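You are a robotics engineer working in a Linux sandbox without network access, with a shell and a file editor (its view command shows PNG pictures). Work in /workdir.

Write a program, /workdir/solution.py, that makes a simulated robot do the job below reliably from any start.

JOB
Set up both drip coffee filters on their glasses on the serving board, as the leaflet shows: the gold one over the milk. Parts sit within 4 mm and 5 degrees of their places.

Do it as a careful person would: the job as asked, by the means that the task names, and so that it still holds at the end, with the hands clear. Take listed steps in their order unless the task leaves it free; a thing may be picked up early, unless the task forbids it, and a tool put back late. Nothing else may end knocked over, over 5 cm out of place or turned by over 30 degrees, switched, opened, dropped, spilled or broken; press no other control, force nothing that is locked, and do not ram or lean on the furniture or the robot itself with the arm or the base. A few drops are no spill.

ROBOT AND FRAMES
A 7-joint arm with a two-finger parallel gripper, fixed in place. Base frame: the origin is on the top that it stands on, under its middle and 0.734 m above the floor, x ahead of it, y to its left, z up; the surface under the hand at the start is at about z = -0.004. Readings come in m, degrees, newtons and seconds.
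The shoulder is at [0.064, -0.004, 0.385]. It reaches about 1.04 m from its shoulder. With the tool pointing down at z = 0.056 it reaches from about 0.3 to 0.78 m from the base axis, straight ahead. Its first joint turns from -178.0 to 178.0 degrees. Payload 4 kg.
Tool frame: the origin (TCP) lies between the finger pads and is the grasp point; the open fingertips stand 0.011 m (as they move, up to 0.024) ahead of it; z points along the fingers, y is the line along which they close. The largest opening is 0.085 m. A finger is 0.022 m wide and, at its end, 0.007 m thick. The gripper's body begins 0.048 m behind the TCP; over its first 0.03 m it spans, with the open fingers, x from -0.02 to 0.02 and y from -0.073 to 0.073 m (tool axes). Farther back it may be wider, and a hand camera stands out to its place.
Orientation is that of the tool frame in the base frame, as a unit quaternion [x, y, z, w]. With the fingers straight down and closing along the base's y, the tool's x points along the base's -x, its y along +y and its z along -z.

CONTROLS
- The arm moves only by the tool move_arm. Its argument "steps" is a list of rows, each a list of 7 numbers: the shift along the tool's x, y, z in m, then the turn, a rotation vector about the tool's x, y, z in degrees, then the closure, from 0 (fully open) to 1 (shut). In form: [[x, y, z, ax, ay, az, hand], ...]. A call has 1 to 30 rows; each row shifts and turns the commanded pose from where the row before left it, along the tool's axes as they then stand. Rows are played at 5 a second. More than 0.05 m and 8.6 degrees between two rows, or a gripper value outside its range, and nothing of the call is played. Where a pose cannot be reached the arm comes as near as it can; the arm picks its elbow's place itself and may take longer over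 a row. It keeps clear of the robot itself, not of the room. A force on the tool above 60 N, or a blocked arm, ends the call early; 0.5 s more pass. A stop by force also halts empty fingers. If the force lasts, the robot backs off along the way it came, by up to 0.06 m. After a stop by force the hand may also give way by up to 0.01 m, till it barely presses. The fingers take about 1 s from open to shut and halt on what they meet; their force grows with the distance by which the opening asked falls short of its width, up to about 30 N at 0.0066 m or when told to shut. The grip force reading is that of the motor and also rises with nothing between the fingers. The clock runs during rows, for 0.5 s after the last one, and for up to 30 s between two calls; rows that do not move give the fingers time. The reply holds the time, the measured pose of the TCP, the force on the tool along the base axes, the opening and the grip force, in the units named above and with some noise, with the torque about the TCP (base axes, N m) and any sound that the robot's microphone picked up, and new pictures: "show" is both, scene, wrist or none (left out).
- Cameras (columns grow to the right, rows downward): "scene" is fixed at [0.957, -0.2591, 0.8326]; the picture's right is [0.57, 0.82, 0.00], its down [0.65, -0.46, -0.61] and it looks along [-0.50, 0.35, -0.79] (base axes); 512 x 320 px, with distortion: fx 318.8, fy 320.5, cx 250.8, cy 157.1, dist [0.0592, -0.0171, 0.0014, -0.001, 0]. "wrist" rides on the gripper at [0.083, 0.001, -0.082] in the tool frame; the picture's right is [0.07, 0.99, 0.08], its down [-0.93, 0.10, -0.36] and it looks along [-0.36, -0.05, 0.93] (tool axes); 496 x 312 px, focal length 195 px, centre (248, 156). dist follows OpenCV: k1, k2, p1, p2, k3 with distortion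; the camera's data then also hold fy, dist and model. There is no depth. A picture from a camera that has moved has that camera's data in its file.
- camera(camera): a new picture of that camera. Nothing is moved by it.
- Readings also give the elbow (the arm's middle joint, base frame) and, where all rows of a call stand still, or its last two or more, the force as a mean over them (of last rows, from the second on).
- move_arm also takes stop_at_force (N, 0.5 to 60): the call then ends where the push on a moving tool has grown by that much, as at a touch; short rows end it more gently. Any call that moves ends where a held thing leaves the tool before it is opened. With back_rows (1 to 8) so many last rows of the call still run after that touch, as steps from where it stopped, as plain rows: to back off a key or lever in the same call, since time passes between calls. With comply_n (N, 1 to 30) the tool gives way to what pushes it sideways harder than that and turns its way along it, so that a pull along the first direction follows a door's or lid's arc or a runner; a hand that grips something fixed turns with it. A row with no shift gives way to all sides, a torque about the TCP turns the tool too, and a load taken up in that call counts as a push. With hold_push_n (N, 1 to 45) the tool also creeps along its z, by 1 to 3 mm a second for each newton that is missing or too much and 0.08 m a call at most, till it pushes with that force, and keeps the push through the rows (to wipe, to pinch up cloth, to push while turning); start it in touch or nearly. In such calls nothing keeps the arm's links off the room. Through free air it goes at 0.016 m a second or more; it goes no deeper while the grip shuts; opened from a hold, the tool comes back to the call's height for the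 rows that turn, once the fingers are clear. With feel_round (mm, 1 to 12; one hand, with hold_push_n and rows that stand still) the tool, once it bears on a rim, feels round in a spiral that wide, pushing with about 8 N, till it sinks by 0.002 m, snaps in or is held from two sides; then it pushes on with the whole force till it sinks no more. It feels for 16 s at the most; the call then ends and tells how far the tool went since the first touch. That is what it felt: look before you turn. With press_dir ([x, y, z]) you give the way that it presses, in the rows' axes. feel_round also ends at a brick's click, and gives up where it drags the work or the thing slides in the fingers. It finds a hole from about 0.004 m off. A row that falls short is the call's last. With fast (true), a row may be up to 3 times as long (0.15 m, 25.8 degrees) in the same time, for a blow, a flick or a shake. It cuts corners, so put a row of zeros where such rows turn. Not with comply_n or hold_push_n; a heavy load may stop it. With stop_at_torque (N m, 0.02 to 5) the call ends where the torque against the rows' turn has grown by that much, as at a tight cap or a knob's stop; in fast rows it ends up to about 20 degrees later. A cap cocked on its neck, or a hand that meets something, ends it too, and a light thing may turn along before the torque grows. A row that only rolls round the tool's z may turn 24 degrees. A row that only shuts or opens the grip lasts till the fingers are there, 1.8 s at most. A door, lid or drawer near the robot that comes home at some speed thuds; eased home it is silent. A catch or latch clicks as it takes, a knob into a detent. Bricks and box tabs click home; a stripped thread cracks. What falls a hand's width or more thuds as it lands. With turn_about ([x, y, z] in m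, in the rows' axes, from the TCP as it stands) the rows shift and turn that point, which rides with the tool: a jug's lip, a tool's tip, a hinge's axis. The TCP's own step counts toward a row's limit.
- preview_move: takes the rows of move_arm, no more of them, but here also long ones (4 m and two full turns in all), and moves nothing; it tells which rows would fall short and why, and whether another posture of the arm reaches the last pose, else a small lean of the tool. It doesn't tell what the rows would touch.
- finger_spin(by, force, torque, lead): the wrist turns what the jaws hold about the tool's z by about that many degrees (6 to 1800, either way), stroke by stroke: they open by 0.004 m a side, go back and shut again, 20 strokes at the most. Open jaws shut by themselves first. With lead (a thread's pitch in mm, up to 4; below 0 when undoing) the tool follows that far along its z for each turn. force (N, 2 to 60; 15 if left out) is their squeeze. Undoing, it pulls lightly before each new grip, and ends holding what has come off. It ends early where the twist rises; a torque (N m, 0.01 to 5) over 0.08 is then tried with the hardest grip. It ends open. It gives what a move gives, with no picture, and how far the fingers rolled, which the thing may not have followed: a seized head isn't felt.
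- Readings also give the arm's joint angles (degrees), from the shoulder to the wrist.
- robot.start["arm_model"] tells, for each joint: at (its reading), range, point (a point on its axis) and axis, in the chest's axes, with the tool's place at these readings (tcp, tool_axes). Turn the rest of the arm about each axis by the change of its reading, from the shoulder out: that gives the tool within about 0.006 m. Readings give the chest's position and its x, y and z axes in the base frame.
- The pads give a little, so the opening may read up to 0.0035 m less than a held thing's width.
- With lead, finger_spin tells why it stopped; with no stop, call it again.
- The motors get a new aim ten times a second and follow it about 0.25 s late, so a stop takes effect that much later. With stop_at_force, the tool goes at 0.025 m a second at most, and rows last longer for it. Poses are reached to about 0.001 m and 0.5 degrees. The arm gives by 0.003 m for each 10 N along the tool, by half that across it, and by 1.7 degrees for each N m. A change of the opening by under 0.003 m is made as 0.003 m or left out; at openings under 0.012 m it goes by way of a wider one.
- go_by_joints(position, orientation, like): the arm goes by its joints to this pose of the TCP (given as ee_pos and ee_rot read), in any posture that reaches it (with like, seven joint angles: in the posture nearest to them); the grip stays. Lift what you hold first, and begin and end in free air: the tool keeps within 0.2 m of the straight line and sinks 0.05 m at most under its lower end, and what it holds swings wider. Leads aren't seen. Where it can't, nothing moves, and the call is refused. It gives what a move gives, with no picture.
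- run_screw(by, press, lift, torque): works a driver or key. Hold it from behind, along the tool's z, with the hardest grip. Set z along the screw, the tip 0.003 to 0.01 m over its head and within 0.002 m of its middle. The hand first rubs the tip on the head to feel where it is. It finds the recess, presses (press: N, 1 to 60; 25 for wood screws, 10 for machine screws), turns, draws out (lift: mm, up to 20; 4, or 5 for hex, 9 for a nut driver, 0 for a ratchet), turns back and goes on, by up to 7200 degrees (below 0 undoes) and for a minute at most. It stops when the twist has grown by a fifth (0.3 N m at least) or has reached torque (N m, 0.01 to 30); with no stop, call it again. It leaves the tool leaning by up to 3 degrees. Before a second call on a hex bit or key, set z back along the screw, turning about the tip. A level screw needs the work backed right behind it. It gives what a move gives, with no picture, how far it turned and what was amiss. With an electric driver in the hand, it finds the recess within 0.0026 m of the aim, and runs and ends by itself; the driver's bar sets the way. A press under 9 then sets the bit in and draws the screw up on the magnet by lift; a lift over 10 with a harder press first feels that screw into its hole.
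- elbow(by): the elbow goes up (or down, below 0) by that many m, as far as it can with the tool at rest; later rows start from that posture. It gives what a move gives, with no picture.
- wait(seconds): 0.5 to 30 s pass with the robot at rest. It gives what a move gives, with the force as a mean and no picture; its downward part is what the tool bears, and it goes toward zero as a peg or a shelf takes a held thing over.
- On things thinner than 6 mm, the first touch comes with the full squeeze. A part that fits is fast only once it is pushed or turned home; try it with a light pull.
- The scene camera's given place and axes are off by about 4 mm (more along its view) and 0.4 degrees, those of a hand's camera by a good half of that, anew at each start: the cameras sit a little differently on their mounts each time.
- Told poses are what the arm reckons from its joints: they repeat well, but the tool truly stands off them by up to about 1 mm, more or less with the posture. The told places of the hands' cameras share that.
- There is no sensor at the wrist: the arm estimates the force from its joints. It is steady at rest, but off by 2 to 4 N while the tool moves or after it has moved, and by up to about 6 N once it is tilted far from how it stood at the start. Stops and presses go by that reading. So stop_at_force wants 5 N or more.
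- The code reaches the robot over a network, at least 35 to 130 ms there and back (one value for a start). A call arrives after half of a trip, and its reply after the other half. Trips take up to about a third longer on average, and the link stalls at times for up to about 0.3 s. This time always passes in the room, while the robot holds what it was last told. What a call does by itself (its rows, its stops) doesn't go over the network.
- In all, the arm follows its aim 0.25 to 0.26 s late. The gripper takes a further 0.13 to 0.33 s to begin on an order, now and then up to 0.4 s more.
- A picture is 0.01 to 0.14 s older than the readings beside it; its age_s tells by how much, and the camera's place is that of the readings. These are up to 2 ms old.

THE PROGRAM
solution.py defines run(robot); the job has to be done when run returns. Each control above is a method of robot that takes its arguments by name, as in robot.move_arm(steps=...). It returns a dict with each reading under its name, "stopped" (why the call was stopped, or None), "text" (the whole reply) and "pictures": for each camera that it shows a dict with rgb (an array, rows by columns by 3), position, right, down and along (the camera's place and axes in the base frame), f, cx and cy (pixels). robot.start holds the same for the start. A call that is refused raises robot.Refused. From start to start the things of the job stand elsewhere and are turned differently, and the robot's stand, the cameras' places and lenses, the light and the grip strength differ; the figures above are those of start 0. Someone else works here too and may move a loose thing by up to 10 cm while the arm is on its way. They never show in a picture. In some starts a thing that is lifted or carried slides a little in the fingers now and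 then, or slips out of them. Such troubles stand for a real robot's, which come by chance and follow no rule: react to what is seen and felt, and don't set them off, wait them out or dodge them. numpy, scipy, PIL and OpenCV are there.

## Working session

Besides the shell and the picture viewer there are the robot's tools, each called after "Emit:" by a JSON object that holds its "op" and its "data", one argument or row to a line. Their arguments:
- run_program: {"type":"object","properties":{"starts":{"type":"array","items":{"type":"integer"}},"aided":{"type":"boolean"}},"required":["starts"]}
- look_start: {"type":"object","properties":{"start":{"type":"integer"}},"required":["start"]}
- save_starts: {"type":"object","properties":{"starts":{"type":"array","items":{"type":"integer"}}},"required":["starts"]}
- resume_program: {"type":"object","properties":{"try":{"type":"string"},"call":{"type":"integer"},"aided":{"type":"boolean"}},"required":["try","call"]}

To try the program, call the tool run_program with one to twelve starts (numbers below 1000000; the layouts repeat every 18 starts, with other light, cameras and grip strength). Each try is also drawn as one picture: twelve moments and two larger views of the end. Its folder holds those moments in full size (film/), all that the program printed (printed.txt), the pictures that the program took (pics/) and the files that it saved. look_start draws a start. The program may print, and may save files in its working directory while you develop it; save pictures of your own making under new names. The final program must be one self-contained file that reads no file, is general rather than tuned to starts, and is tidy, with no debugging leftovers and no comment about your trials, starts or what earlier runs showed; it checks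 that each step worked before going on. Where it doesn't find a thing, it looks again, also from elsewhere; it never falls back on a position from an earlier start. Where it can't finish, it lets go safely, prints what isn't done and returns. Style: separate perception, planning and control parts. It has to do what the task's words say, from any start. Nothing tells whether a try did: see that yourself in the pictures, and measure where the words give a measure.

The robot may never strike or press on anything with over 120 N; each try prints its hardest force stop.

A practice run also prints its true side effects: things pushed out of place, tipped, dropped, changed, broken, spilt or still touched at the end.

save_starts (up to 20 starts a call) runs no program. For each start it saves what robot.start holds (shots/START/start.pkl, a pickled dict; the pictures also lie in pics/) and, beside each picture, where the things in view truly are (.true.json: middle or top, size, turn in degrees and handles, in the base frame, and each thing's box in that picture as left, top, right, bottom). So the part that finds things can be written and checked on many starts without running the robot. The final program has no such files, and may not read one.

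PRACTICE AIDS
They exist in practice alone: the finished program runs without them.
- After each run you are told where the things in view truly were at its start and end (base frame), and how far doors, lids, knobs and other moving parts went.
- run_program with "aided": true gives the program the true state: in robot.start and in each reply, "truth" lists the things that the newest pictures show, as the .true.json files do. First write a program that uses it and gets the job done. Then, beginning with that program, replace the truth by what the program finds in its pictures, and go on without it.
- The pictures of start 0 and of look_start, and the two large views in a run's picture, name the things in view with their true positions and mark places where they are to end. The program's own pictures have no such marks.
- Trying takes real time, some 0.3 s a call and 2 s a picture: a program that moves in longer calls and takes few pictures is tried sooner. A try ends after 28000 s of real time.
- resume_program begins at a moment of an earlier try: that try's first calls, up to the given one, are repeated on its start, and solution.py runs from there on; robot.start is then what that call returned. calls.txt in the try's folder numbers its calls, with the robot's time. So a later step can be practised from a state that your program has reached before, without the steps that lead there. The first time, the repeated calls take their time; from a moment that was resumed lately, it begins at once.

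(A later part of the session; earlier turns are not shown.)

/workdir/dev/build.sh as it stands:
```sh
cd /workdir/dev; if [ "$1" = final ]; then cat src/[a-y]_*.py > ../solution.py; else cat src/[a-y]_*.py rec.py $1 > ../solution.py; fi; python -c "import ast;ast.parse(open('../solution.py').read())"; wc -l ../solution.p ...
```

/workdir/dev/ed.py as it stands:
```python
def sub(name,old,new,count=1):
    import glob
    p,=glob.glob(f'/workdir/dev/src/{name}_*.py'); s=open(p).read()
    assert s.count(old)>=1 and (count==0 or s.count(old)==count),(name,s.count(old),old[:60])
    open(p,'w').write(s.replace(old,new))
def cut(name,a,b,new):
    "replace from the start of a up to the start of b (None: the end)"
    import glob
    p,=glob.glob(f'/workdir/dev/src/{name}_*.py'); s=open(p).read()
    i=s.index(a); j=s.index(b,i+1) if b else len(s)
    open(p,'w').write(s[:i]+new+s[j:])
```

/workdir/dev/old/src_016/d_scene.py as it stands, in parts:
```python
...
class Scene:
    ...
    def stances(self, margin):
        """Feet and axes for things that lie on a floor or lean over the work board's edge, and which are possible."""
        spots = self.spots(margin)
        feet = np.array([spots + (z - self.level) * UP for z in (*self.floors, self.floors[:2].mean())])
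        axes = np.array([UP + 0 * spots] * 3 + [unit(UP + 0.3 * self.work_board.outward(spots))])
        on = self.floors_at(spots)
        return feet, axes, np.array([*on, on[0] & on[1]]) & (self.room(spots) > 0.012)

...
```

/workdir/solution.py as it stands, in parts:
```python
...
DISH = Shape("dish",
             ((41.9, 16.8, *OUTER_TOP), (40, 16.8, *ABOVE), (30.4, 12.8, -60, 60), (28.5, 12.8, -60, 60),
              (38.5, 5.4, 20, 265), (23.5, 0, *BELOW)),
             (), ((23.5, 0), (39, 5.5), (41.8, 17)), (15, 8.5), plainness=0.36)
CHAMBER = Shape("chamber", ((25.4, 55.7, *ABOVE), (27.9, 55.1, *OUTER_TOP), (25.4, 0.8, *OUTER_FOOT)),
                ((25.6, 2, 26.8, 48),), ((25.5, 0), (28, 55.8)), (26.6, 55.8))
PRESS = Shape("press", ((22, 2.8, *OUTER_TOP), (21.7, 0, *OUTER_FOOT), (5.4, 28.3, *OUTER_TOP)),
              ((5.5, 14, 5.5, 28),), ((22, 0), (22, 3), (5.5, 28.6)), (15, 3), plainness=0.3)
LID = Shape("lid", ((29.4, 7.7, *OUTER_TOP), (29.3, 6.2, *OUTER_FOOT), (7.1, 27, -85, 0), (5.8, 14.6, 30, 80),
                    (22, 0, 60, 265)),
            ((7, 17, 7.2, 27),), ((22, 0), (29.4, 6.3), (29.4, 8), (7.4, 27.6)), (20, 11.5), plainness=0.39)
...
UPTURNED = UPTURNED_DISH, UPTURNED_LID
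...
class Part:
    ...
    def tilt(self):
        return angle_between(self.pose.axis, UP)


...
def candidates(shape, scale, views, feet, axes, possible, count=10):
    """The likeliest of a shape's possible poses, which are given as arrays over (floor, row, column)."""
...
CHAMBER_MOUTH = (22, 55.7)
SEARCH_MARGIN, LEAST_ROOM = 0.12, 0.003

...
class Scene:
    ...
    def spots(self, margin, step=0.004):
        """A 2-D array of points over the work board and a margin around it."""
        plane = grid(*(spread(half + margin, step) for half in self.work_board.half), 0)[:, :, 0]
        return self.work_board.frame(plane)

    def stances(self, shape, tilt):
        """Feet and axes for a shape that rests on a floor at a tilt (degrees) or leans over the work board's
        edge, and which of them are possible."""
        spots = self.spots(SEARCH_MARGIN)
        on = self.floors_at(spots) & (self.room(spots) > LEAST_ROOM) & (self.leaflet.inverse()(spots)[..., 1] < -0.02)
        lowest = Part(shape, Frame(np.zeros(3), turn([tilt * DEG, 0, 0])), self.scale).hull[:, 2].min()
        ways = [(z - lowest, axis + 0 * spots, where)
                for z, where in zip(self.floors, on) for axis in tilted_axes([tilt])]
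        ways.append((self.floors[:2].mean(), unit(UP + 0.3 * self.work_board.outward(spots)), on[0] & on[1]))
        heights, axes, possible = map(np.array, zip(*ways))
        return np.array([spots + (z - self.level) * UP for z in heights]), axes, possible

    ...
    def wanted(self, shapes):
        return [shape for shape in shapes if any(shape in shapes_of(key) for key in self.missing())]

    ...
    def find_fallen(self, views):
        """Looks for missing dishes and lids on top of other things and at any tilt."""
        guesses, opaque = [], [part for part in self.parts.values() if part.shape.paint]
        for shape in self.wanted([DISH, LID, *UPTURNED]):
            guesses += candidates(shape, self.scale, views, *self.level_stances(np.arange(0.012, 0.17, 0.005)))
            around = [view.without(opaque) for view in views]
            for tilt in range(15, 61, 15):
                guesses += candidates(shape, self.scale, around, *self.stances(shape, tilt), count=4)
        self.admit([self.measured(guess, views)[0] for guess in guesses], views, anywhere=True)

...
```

View /workdir/runs/024_start11098/film.png

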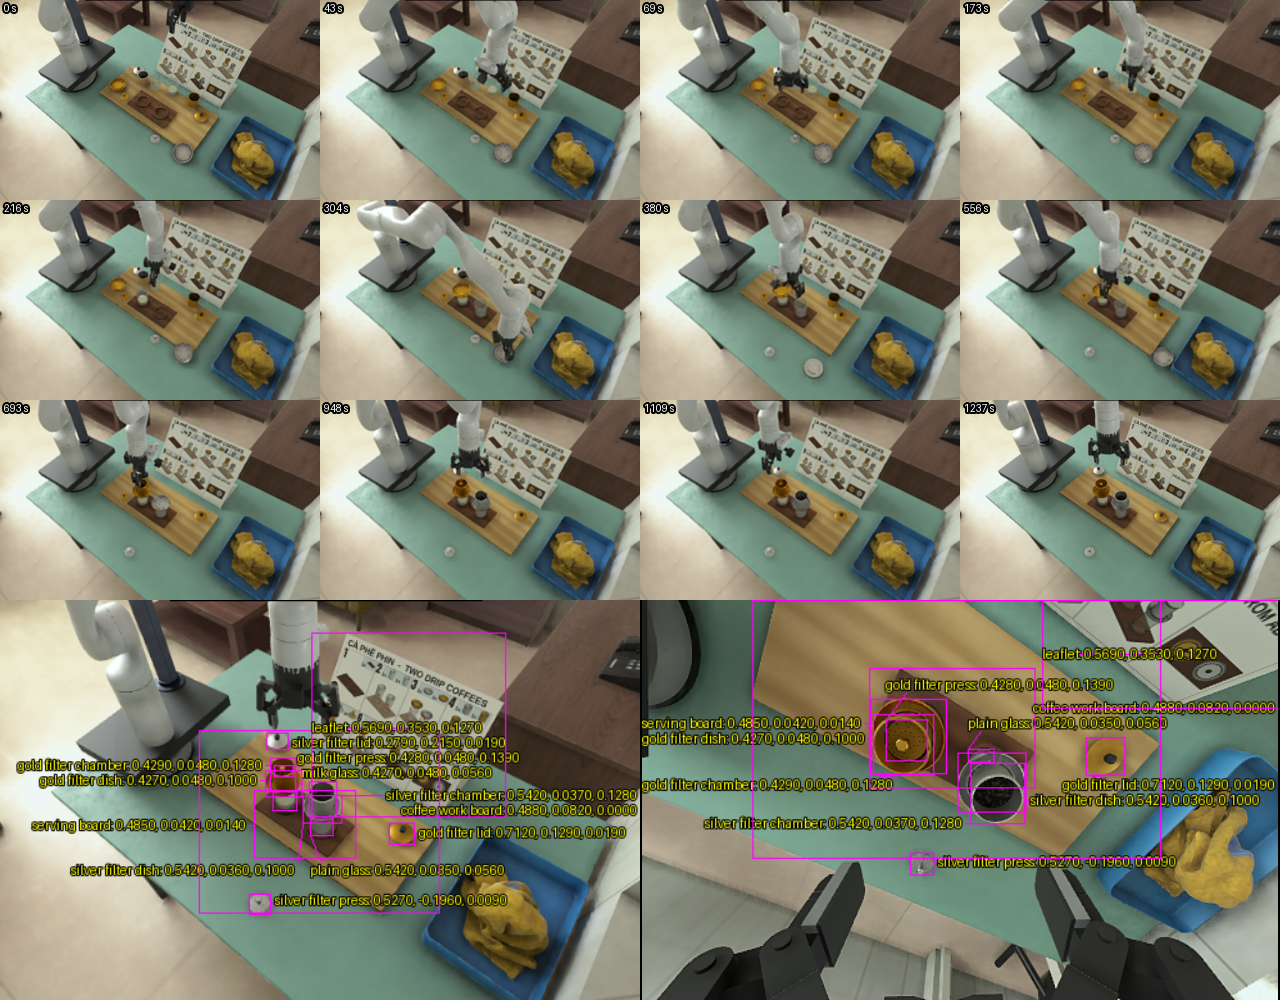

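```bash
cd /workdir/dev && cp ../solution.py old/final_024.py && python - <<'E'
from ed import *
sub('d','SEARCH_MARGIN, LEAST_ROOM = 0.12, 0.003','NEAR_MARGIN, WIDE_MARGIN, LEAST_ROOM = 0.12, 0.28, 0.003')
sub('d','def stances(self, shape, tilt):','def stances(self, shape, tilt, margin=NEAR_MARGIN):')
sub('d','spots = self.spots(SEARCH_MARGIN)','spots = self.spots(margin)')
sub('d','''        """Looks for missing dishes and lids on top of other things and at any tilt."""
        guesses, opaque = [], [part for part in self.parts.values() if part.shape.paint]
''','''        """Looks for missing parts farther out on the table, and for dishes and lids also on top of other
        things and at any tilt."""
        guesses, opaque = [], [part for part in self.parts.values() if part.shape.paint]
        for shape in self.wanted([CHAMBER, DISH, LID, PRESS, *UPTURNED]):
            guesses += candidates(shape, self.scale, views, *self.stances(shape, shape.lie, WIDE_MARGIN))
''')
E
sh build.sh; python endcheck.py 024
```

```text
1737 ../solution.py
```

Emit:
{"op": "run_program", "data": {
  "starts": [11098,84,85,86,87,88,89,54],
  "aided": true
}}

```text
start 11098: the program ran to its end; ended at 881 s after 418 calls; force stops 0; side effects: none; picture: runs/025_start11098/film.png
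truly, at the start (base frame, m): milk glass middle [0.515, 0.188, 0.047], turned -3.0 degrees; gold filter dish middle [0.251, 0.067, 0.014], turned 98.0 degrees; gold filter chamber middle [0.642, 0.178, 0.034], turned -96.0 degrees; gold filter press middle [0.325, 0.026, 0.02], turned 30.0 degrees; gold filter lid middle [0.712, 0.129, 0.019], turned 32.0 degrees; plain glass middle [0.428, 0.165, 0.047], turned -83.0 degrees; silver filter dish middle [0.729, -0.079, 0.01], turned -120.0 degrees; silver filter chamber middle [0.349, 0.165, 0.034], turned -85.0 degrees; silver filter press middle [0.587, -0.082, 0.009], turned -178.0 degrees; silver filter lid middle [0.279, 0.215, 0.019], turned -135.0 degrees; leaflet middle [0.569, 0.353, 0.127], turned -6.0 degrees; coffee work board middle [0.488, 0.082, 0.0], turned -5.0 degrees; serving board middle [0.485, 0.043, 0.014], turned -5.0 degrees
truly, at the end (base frame, m): milk glass middle [0.428, 0.049, 0.056], turned -3.0 degrees; gold filter dish middle [0.428, 0.048, 0.1], turned 101.0 degrees; gold filter chamber middle [0.428, 0.048, 0.128], turned -96.0 degrees; gold filter lid middle [0.428, 0.048, 0.165], turned 32.0 degrees; plain glass middle [0.543, 0.04, 0.056], turned -83.0 degrees; silver filter dish middle [0.543, 0.04, 0.1], turned -123.0 degrees; silver filter chamber middle [0.542, 0.038, 0.128], turned -82.0 degrees; silver filter lid middle [0.542, 0.037, 0.165], turned -145.0 degrees; serving board middle [0.485, 0.044, 0.014], turned -5.0 degrees; coffee work board middle [0.488, 0.082, 0.0], turned -5.0 degrees; leaflet middle [0.569, 0.353, 0.127], turned -6.0 degrees
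[44]   update missing/weak/moved [] [('gold glass', 1.29)] []
[150] silver dish: it slipped out of the fingers
[190]   update missing/weak/moved [] [] [('silver press', 28)]
[190]   found silver dish  0 -11 1.67
[198] silver dish: it slipped out of the fingers
[237]   found silver dish  0 -11 1.72
[262]   meas silver dish inspect [1.1 2.8 0.5] tilt 0.3 0.0 1.98
[418] Both filters are set up on their glasses.
[418] cpu 136

start 84: the program ran to its end; ended at 708 s after 358 calls; force stops 0; side effects: none; picture: runs/025_start84/film.png
truly, at the start (base frame, m): milk glass middle [0.316, 0.28, 0.051], turned -36.0 degrees; gold filter dish middle [0.219, 0.089, 0.019], turned -45.0 degrees; gold filter chamber middle [0.617, 0.263, 0.038], turned -80.0 degrees; gold filter press middle [0.26, 0.183, 0.025], turned 131.0 degrees; gold filter lid middle [0.696, 0.249, 0.024], turned 27.0 degrees; plain glass middle [0.501, 0.253, 0.051], turned -125.0 degrees; silver filter dish middle [0.689, 0.101, 0.019], turned 126.0 degrees; silver filter chamber middle [0.409, 0.257, 0.038], turned -70.0 degrees; silver filter press middle [0.653, 0.011, 0.014], turned 18.0 degrees; silver filter lid middle [0.196, 0.286, 0.024], turned 49.0 degrees; leaflet middle [0.515, 0.422, 0.132], turned -1.0 degrees; coffee work board middle [0.467, 0.165, 0.005], turned 0.0 degrees; serving board middle [0.467, 0.127, 0.019], turned 0.0 degrees
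truly, at the end (base frame, m): milk glass middle [0.41, 0.127, 0.06], turned -36.0 degrees; gold filter dish middle [0.41, 0.127, 0.104], turned -45.0 degrees; gold filter chamber middle [0.411, 0.126, 0.132], turned -80.0 degrees; gold filter lid middle [0.411, 0.127, 0.168], turned 26.0 degrees; plain glass middle [0.523, 0.127, 0.06], turned -125.0 degrees; silver filter dish middle [0.523, 0.128, 0.104], turned 127.0 degrees; silver filter chamber middle [0.523, 0.127, 0.132], turned -71.0 degrees; silver filter lid middle [0.523, 0.127, 0.168], turned 31.0 degrees; serving board middle [0.467, 0.127, 0.019], turned 0.0 degrees; coffee work board middle [0.467, 0.165, 0.005], turned 0.0 degrees; leaflet middle [0.515, 0.422, 0.132], turned -1.0 degrees
[136]   LOST silver dish close_in 0.32
[136] silver dish: something is not where it should be
[176]   found silver dish  0 0 1.88
[358] Both filters are set up on their glasses.
[358] cpu 106

start 85: the program ran to its end; ended at 642 s after 324 calls; force stops 0; side effects: none; picture: runs/025_start85/film.png
truly, at the start (base frame, m): milk glass middle [0.585, -0.271, 0.049], turned -178.0 degrees; gold filter dish middle [0.252, -0.075, 0.018], turned -54.0 degrees; gold filter chamber middle [0.449, -0.106, 0.037], turned -175.0 degrees; gold filter press middle [0.53, -0.363, 0.024], turned 103.0 degrees; gold filter lid middle [0.341, 0.091, 0.017], turned -120.0 degrees; plain glass middle [0.395, -0.003, 0.049], turned -95.0 degrees; silver filter dish middle [0.577, -0.459, 0.018], turned -59.0 degrees; silver filter chamber middle [0.534, -0.156, 0.037], turned 26.0 degrees; silver filter press middle [0.31, -0.123, 0.024], turned -64.0 degrees; silver filter lid middle [0.623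, -0.355, 0.023], turned 5.0 degrees; serving board middle [0.416, -0.239, 0.018], turned -47.0 degrees; coffee work board middle [0.443, -0.213, 0.004], turned -47.0 degrees
truly, at the end (base frame, m): milk glass middle [0.377, -0.2, 0.058], turned -178.0 degrees; gold filter dish middle [0.377, -0.2, 0.1], turned -54.0 degrees; gold filter chamber middle [0.377, -0.2, 0.127], turned -175.0 degrees; gold filter lid middle [0.378, -0.2, 0.162], turned -147.0 degrees; plain glass middle [0.453, -0.278, 0.058], turned -106.0 degrees; silver filter dish middle [0.453, -0.279, 0.1], turned -58.0 degrees; silver filter chamber middle [0.453, -0.279, 0.127], turned 26.0 degrees; silver filter lid middle [0.453, -0.278, 0.162], turned 5.0 degrees; serving board middle [0.416, -0.239, 0.018], turned -46.0 degrees; coffee work board middle [0.443, -0.213, 0.004], turned -47.0 degrees; leaflet middle [0.648, -0.027, 0.131], turned -49.0 degrees
[324] Both filters are set up on their glasses.
[324] cpu 77

start 86: the program ran to its end; ended at 612 s after 313 calls; force stops 0; side effects: none; picture: runs/025_start86/film.png
truly, at the start (base frame, m): milk glass middle [0.453, 0.363, 0.045], turned 24.0 degrees; gold filter dish middle [0.174, 0.205, 0.014], turned 133.0 degrees; gold filter chamber middle [0.286, 0.336, 0.033], turned -57.0 degrees; gold filter press middle [0.58, 0.184, 0.02], turned 131.0 degrees; gold filter lid middle [0.669, 0.313, 0.019], turned -169.0 degrees; plain glass middle [0.384, 0.336, 0.045], turned -110.0 degrees; silver filter dish middle [0.686, 0.176, 0.014], turned 178.0 degrees; silver filter chamber middle [0.565, 0.347, 0.033], turned -90.0 degrees; silver filter press middle [0.28, 0.173, 0.02], turned -35.0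 degrees; silver filter lid middle [0.159, 0.329, 0.019], turned -118.0 degrees; serving board middle [0.427, 0.223, 0.014], turned 3.0 degrees; coffee work board middle [0.425, 0.264, 0.0], turned 3.0 degrees; leaflet middle [0.386, 0.541, 0.127], turned 7.0 degrees
truly, at the end (base frame, m): milk glass middle [0.371, 0.221, 0.054], turned 24.0 degrees; gold filter dish middle [0.372, 0.221, 0.097], turned 134.0 degrees; gold filter chamber middle [0.372, 0.22, 0.123], turned -57.0 degrees; gold filter lid middle [0.372, 0.22, 0.159], turned -169.0 degrees; plain glass middle [0.482, 0.228, 0.054], turned -110.0 degrees; silver filter dish middle [0.481, 0.228, 0.097], turned 178.0 degrees; silver filter chamber middle [0.482, 0.227, 0.123], turned -90.0 degrees; silver filter lid middle [0.482, 0.226, 0.158], turned -127.0 degrees; serving board middle [0.427, 0.223, 0.014], turned 3.0 degrees; coffee work board middle [0.425, 0.264, 0.0], turned 3.0 degrees; leaflet middle [0.386, 0.541, 0.127], turned 7.0 degrees
[313] Both filters are set up on their glasses.
[313] cpu 74

start 87: the program ran to its end; ended at 722 s after 363 calls; force stops 0; side effects: none; picture: runs/025_start87/film.png
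truly, at the start (base frame, m): milk glass middle [0.348, 0.095, 0.049], turned -78.0 degrees; gold filter dish middle [0.782, 0.275, 0.014], turned -21.0 degrees; gold filter chamber middle [0.503, 0.223, 0.035], turned 65.0 degrees; gold filter press middle [0.461, -0.022, 0.021], turned 47.0 degrees; gold filter lid middle [0.623, 0.349, 0.02], turned -70.0 degrees; plain glass middle [0.543, 0.295, 0.049], turned -135.0 degrees; silver filter dish middle [0.416, -0.09, 0.014], turned 1.0 degrees; silver filter chamber middle [0.438, 0.14, 0.035], turned 139.0 degrees; silver filter press middle [0.695, 0.088, 0.009], turned 33.0 degrees; silver filter lid middle [0.284, 0.051, 0.02], turned 52.0 degrees
truly, at the end (base frame, m): milk glass middle [0.509, 0.059, 0.058], turned -78.0 degrees; gold filter dish middle [0.509, 0.059, 0.105], turned -22.0 degrees; gold filter chamber middle [0.51, 0.06, 0.134], turned 65.0 degrees; gold filter lid middle [0.51, 0.059, 0.172], turned -72.0 degrees; plain glass middle [0.592, 0.147, 0.058], turned -136.0 degrees; silver filter dish middle [0.593, 0.147, 0.105], turned 40.0 degrees; silver filter chamber middle [0.593, 0.146, 0.134], turned 140.0 degrees; silver filter lid middle [0.593, 0.146, 0.172], turned 50.0 degrees; serving board middle [0.551, 0.103, 0.015], turned 47.0 degrees; coffee work board middle [0.522, 0.13, -0.001], turned 47.0 degrees; leaflet middle [0.348, 0.342, 0.126], turned 47.0 degrees
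[218] gold press: the jaws didn't shut on it
[257]   update missing/weak/moved [] [] [('gold press', 66)]
[363] Both filters are set up on their glasses.
[363] cpu 101

start 88: the program ran to its end; ended at 637 s after 317 calls; force stops 0; side effects: none; picture: runs/025_start88/film.png
truly, at the start (base frame, m): milk glass middle [0.467, 0.358, 0.054], turned 14.0 degrees; gold filter dish middle [0.213, 0.192, 0.02], turned -26.0 degrees; gold filter chamber middle [0.313, 0.358, 0.04], turned -10.0 degrees; gold filter press middle [0.292, 0.22, 0.026], turned 108.0 degrees; gold filter lid middle [0.174, 0.332, 0.025], turned -96.0 degrees; plain glass middle [0.6, 0.346, 0.054], turned -35.0 degrees; silver filter dish middle [0.71, 0.204, 0.02], turned -102.0 degrees; silver filter chamber middle [0.387, 0.349, 0.04], turned -121.0 degrees; silver filter press middle [0.602, 0.128, 0.014], turned -164.0 degrees; silver filter lid middle [0.681, 0.331, 0.025], turned 70.0 degrees; leaflet middle [0.446, 0.546, 0.132], turned 2.0 degrees
truly, at the end (base frame, m): milk glass middle [0.393, 0.222, 0.063], turned 14.0 degrees; gold filter dish middle [0.393, 0.223, 0.109], turned -26.0 degrees; gold filter chamber middle [0.393, 0.222, 0.138], turned -11.0 degrees; gold filter lid middle [0.393, 0.222, 0.176], turned -107.0 degrees; plain glass middle [0.511, 0.235, 0.063], turned -35.0 degrees; silver filter dish middle [0.51, 0.236, 0.109], turned -102.0 degrees; silver filter chamber middle [0.511, 0.236, 0.138], turned -121.0 degrees; silver filter lid middle [0.51, 0.235, 0.176], turned 69.0 degrees; serving board middle [0.452, 0.228, 0.02], turned 6.0 degrees; coffee work board middle [0.447, 0.267, 0.005], turned 6.0 degrees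; leaflet middle [0.446, 0.546, 0.132], turned 2.0 degrees
[317] Both filters are set up on their glasses.
[317] cpu 77

start 89: the program ran to its end; ended at 735 s after 359 calls; force stops 0; side effects: none; picture: runs/025_start89/film.png
truly, at the start (base frame, m): milk glass middle [0.635, 0.294, 0.042], turned -157.0 degrees; gold filter dish middle [0.222, 0.174, 0.011], turned -141.0 degrees; gold filter chamber middle [0.504, 0.323, 0.03], turned 28.0 degrees; gold filter press middle [0.304, 0.199, 0.016], turned -121.0 degrees; gold filter lid middle [0.219, 0.334, 0.016], turned 56.0 degrees; plain glass middle [0.401, 0.319, 0.042], turned -140.0 degrees; silver filter dish middle [0.751, 0.126, 0.011], turned -110.0 degrees; silver filter chamber middle [0.304, 0.339, 0.03], turned 1.0 degrees; silver filter press middle [0.648, 0.069, 0.005], turned 175.0 degrees; silver filter lid middle [0.7, 0.269, 0.016], turned -3.0 degrees; serving board middle [0.463, 0.194, 0.011], turned -3.0 degrees; coffee work board middle [0.465, 0.234, -0.003], turned -3.0 degrees; leaflet middle [0.45, 0.51, 0.123], turned -3.0 degrees
truly, at the end (base frame, m): milk glass middle [0.408, 0.198, 0.051], turned -157.0 degrees; gold filter dish middle [0.407, 0.198, 0.093], turned -143.0 degrees; gold filter chamber middle [0.408, 0.197, 0.12], turned 28.0 degrees; gold filter lid middle [0.408, 0.197, 0.155], turned 57.0 degrees; plain glass middle [0.517, 0.192, 0.051], turned -141.0 degrees; silver filter dish middle [0.517, 0.191, 0.093], turned -111.0 degrees; silver filter chamber middle [0.517, 0.192, 0.12], turned 0.0 degrees; silver filter lid middle [0.517, 0.192, 0.155], turned -3.0 degrees; serving board middle [0.463, 0.194, 0.011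], turned -3.0 degrees; coffee work board middle [0.465, 0.234, -0.003], turned -3.0 degrees; leaflet middle [0.45, 0.51, 0.123], turned -3.0 degrees
[62]   LOST gold glass close_in 0.26
[62] gold glass: something is not where it should be
[104]   found gold glass  0 0 1.87
[359] Both filters are set up on their glasses.
[359] cpu 121

start 54: the program ran to its end; ended at 656 s after 329 calls; force stops 0; side effects: none; picture: runs/025_start54/film.png
truly, at the start (base frame, m): milk glass middle [0.63, 0.193, 0.048], turned -47.0 degrees; gold filter dish middle [0.259, -0.015, 0.007], turned -7.0 degrees; gold filter chamber middle [0.341, 0.217, 0.035], turned 27.0 degrees; gold filter press middle [0.281, 0.125, 0.022], turned 21.0 degrees; gold filter lid middle [0.721, 0.16, 0.022], turned -54.0 degrees; plain glass middle [0.431, 0.221, 0.048], turned 89.0 degrees; silver filter dish middle [0.725, -0.039, 0.007], turned 128.0 degrees; silver filter chamber middle [0.538, 0.194, 0.035], turned -90.0 degrees; silver filter press middle [0.533, -0.028, 0.011], turned -80.0 degrees; silver filter lid middle [0.234, 0.233, 0.022], turned -155.0 degrees; serving board middle [0.477, 0.084, 0.017], turned -3.0 degrees; coffee work board middle [0.479, 0.121, 0.002], turned -3.0 degrees; leaflet middle [0.456, 0.382, 0.129], turned -5.0 degrees
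truly, at the end (base frame, m): milk glass middle [0.421, 0.088, 0.057], turned -48.0 degrees; gold filter dish middle [0.421, 0.088, 0.101], turned -46.0 degrees; gold filter chamber middle [0.421, 0.087, 0.128], turned 27.0 degrees; gold filter lid middle [0.422, 0.087, 0.164], turned -55.0 degrees; plain glass middle [0.532, 0.08, 0.057], turned 86.0 degrees; silver filter dish middle [0.532, 0.08, 0.101], turned 178.0 degrees; silver filter chamber middle [0.533, 0.081, 0.128], turned -90.0 degrees; silver filter lid middle [0.533, 0.081, 0.164], turned -165.0 degrees; serving board middle [0.477, 0.084, 0.017], turned -3.0 degrees; coffee work board middle [0.479, 0.121, 0.002], turned -3.0 degrees; leaflet middle [0.456, 0.382, 0.129], turned -5.0 degrees
[329] Both filters are set up on their glasses.
[329] cpu 79
```

```bash
cd /workdir/dev && ls && cat build.sh && wc -l src/* 2>/dev/null; cat t1.py; grep -n "WIDE_MARGIN" -r . --include=*.py | head
```

```text
aided1.py
ba.py
build.sh
common.py
ed.py
elb.npy
elb.py
endcheck.py
ev.py
events.py
exlib.py
geo.pkl
geo.py
geo2.py
held.py
leaf.py
mk.py
mkA.py
mkB.py
mock.py
mounts.pkl
mounts0.py
obs.pkl
old
ov.py
rec.py
scores.py
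show.py
sino.pkl
src
stage.py
stray.py
t.py
t1.py
t2.py
t3.py
tdet.py
tgauge.py
thand.py
tmeas.py
tplan.py
tr.py
trev.py
trev2.py
ttip.py
ttip2.py
viz.py
cd /workdir/dev; if [ "$1" = final ]; then cat src/[a-y]_*.py > ../solution.py; else cat src/[a-y]_*.py rec.py $1 > ../solution.py; fi; python -c "import ast;ast.parse(open('../solution.py').read())"; wc -l ../solution.py
  203 src/a_geometry.py
  247 src/b_vision.py
  195 src/c_search.py
  257 src/d_scene.py
  353 src/e_planning.py
  125 src/f_control.py
  296 src/g_job.py
 1676 total
from common import *
def one(a):
    d,i,key=a
    L=load(d); S,m=scene_of(L[i][2]['snap']); V=[View(r,m) for j,r in pics(L,lambda t:t=='look_again/survey') if j<=i][-12:]
    rec=[]; om=Scene.measured
    def measured(self,g,v): r=om(self,g,v); rec.append(r); return r
    Scene.measured=measured
    t=time.time(); S.update(V,True); Scene.measured=om
    T=[t for _,_,r in L[:i+1] for t in r.get('truth',[]) if t['name']==nameof(key)][-1]; p=S.parts.get(key)
    o=f"{d} {i} t{time.time()-t:.0f} {S.missing()} {p and ((p.middle-T['centre'])*1000).round(1)} {p and round(p.tilt/DEG)} true {T['tilt']}\n"
    for sh in shapes_of(key): o+='    '+str([(round(float(e),2),g[0],round(p.tilt/DEG),round(norm(p.middle-T['centre'])*1000)) for p,e,g in sorted(rec,key=lambda r:-r[1]) if p.shape is sh][:7])+'\n'
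    print(o,end='',flush=True)
par(one,[('018_start60',537,(SILVER,'lid')),('018_start60',575,(SILVER,'lid')),('018_start60',615,(SILVER,'lid')),('018_start63',738,(SILVER,'lid')),('018_start63',820,(SILVER,'lid')),('018_start63',547,(SILVER,'lid'))])
./src/d_scene.py:10:NEAR_MARGIN, WIDE_MARGIN, LEAST_ROOM = 0.12, 0.28, 0.003
./src/d_scene.py:189:            guesses += candidates(shape, self.scale, views, *self.stances(shape, shape.lie, WIDE_MARGIN))
```

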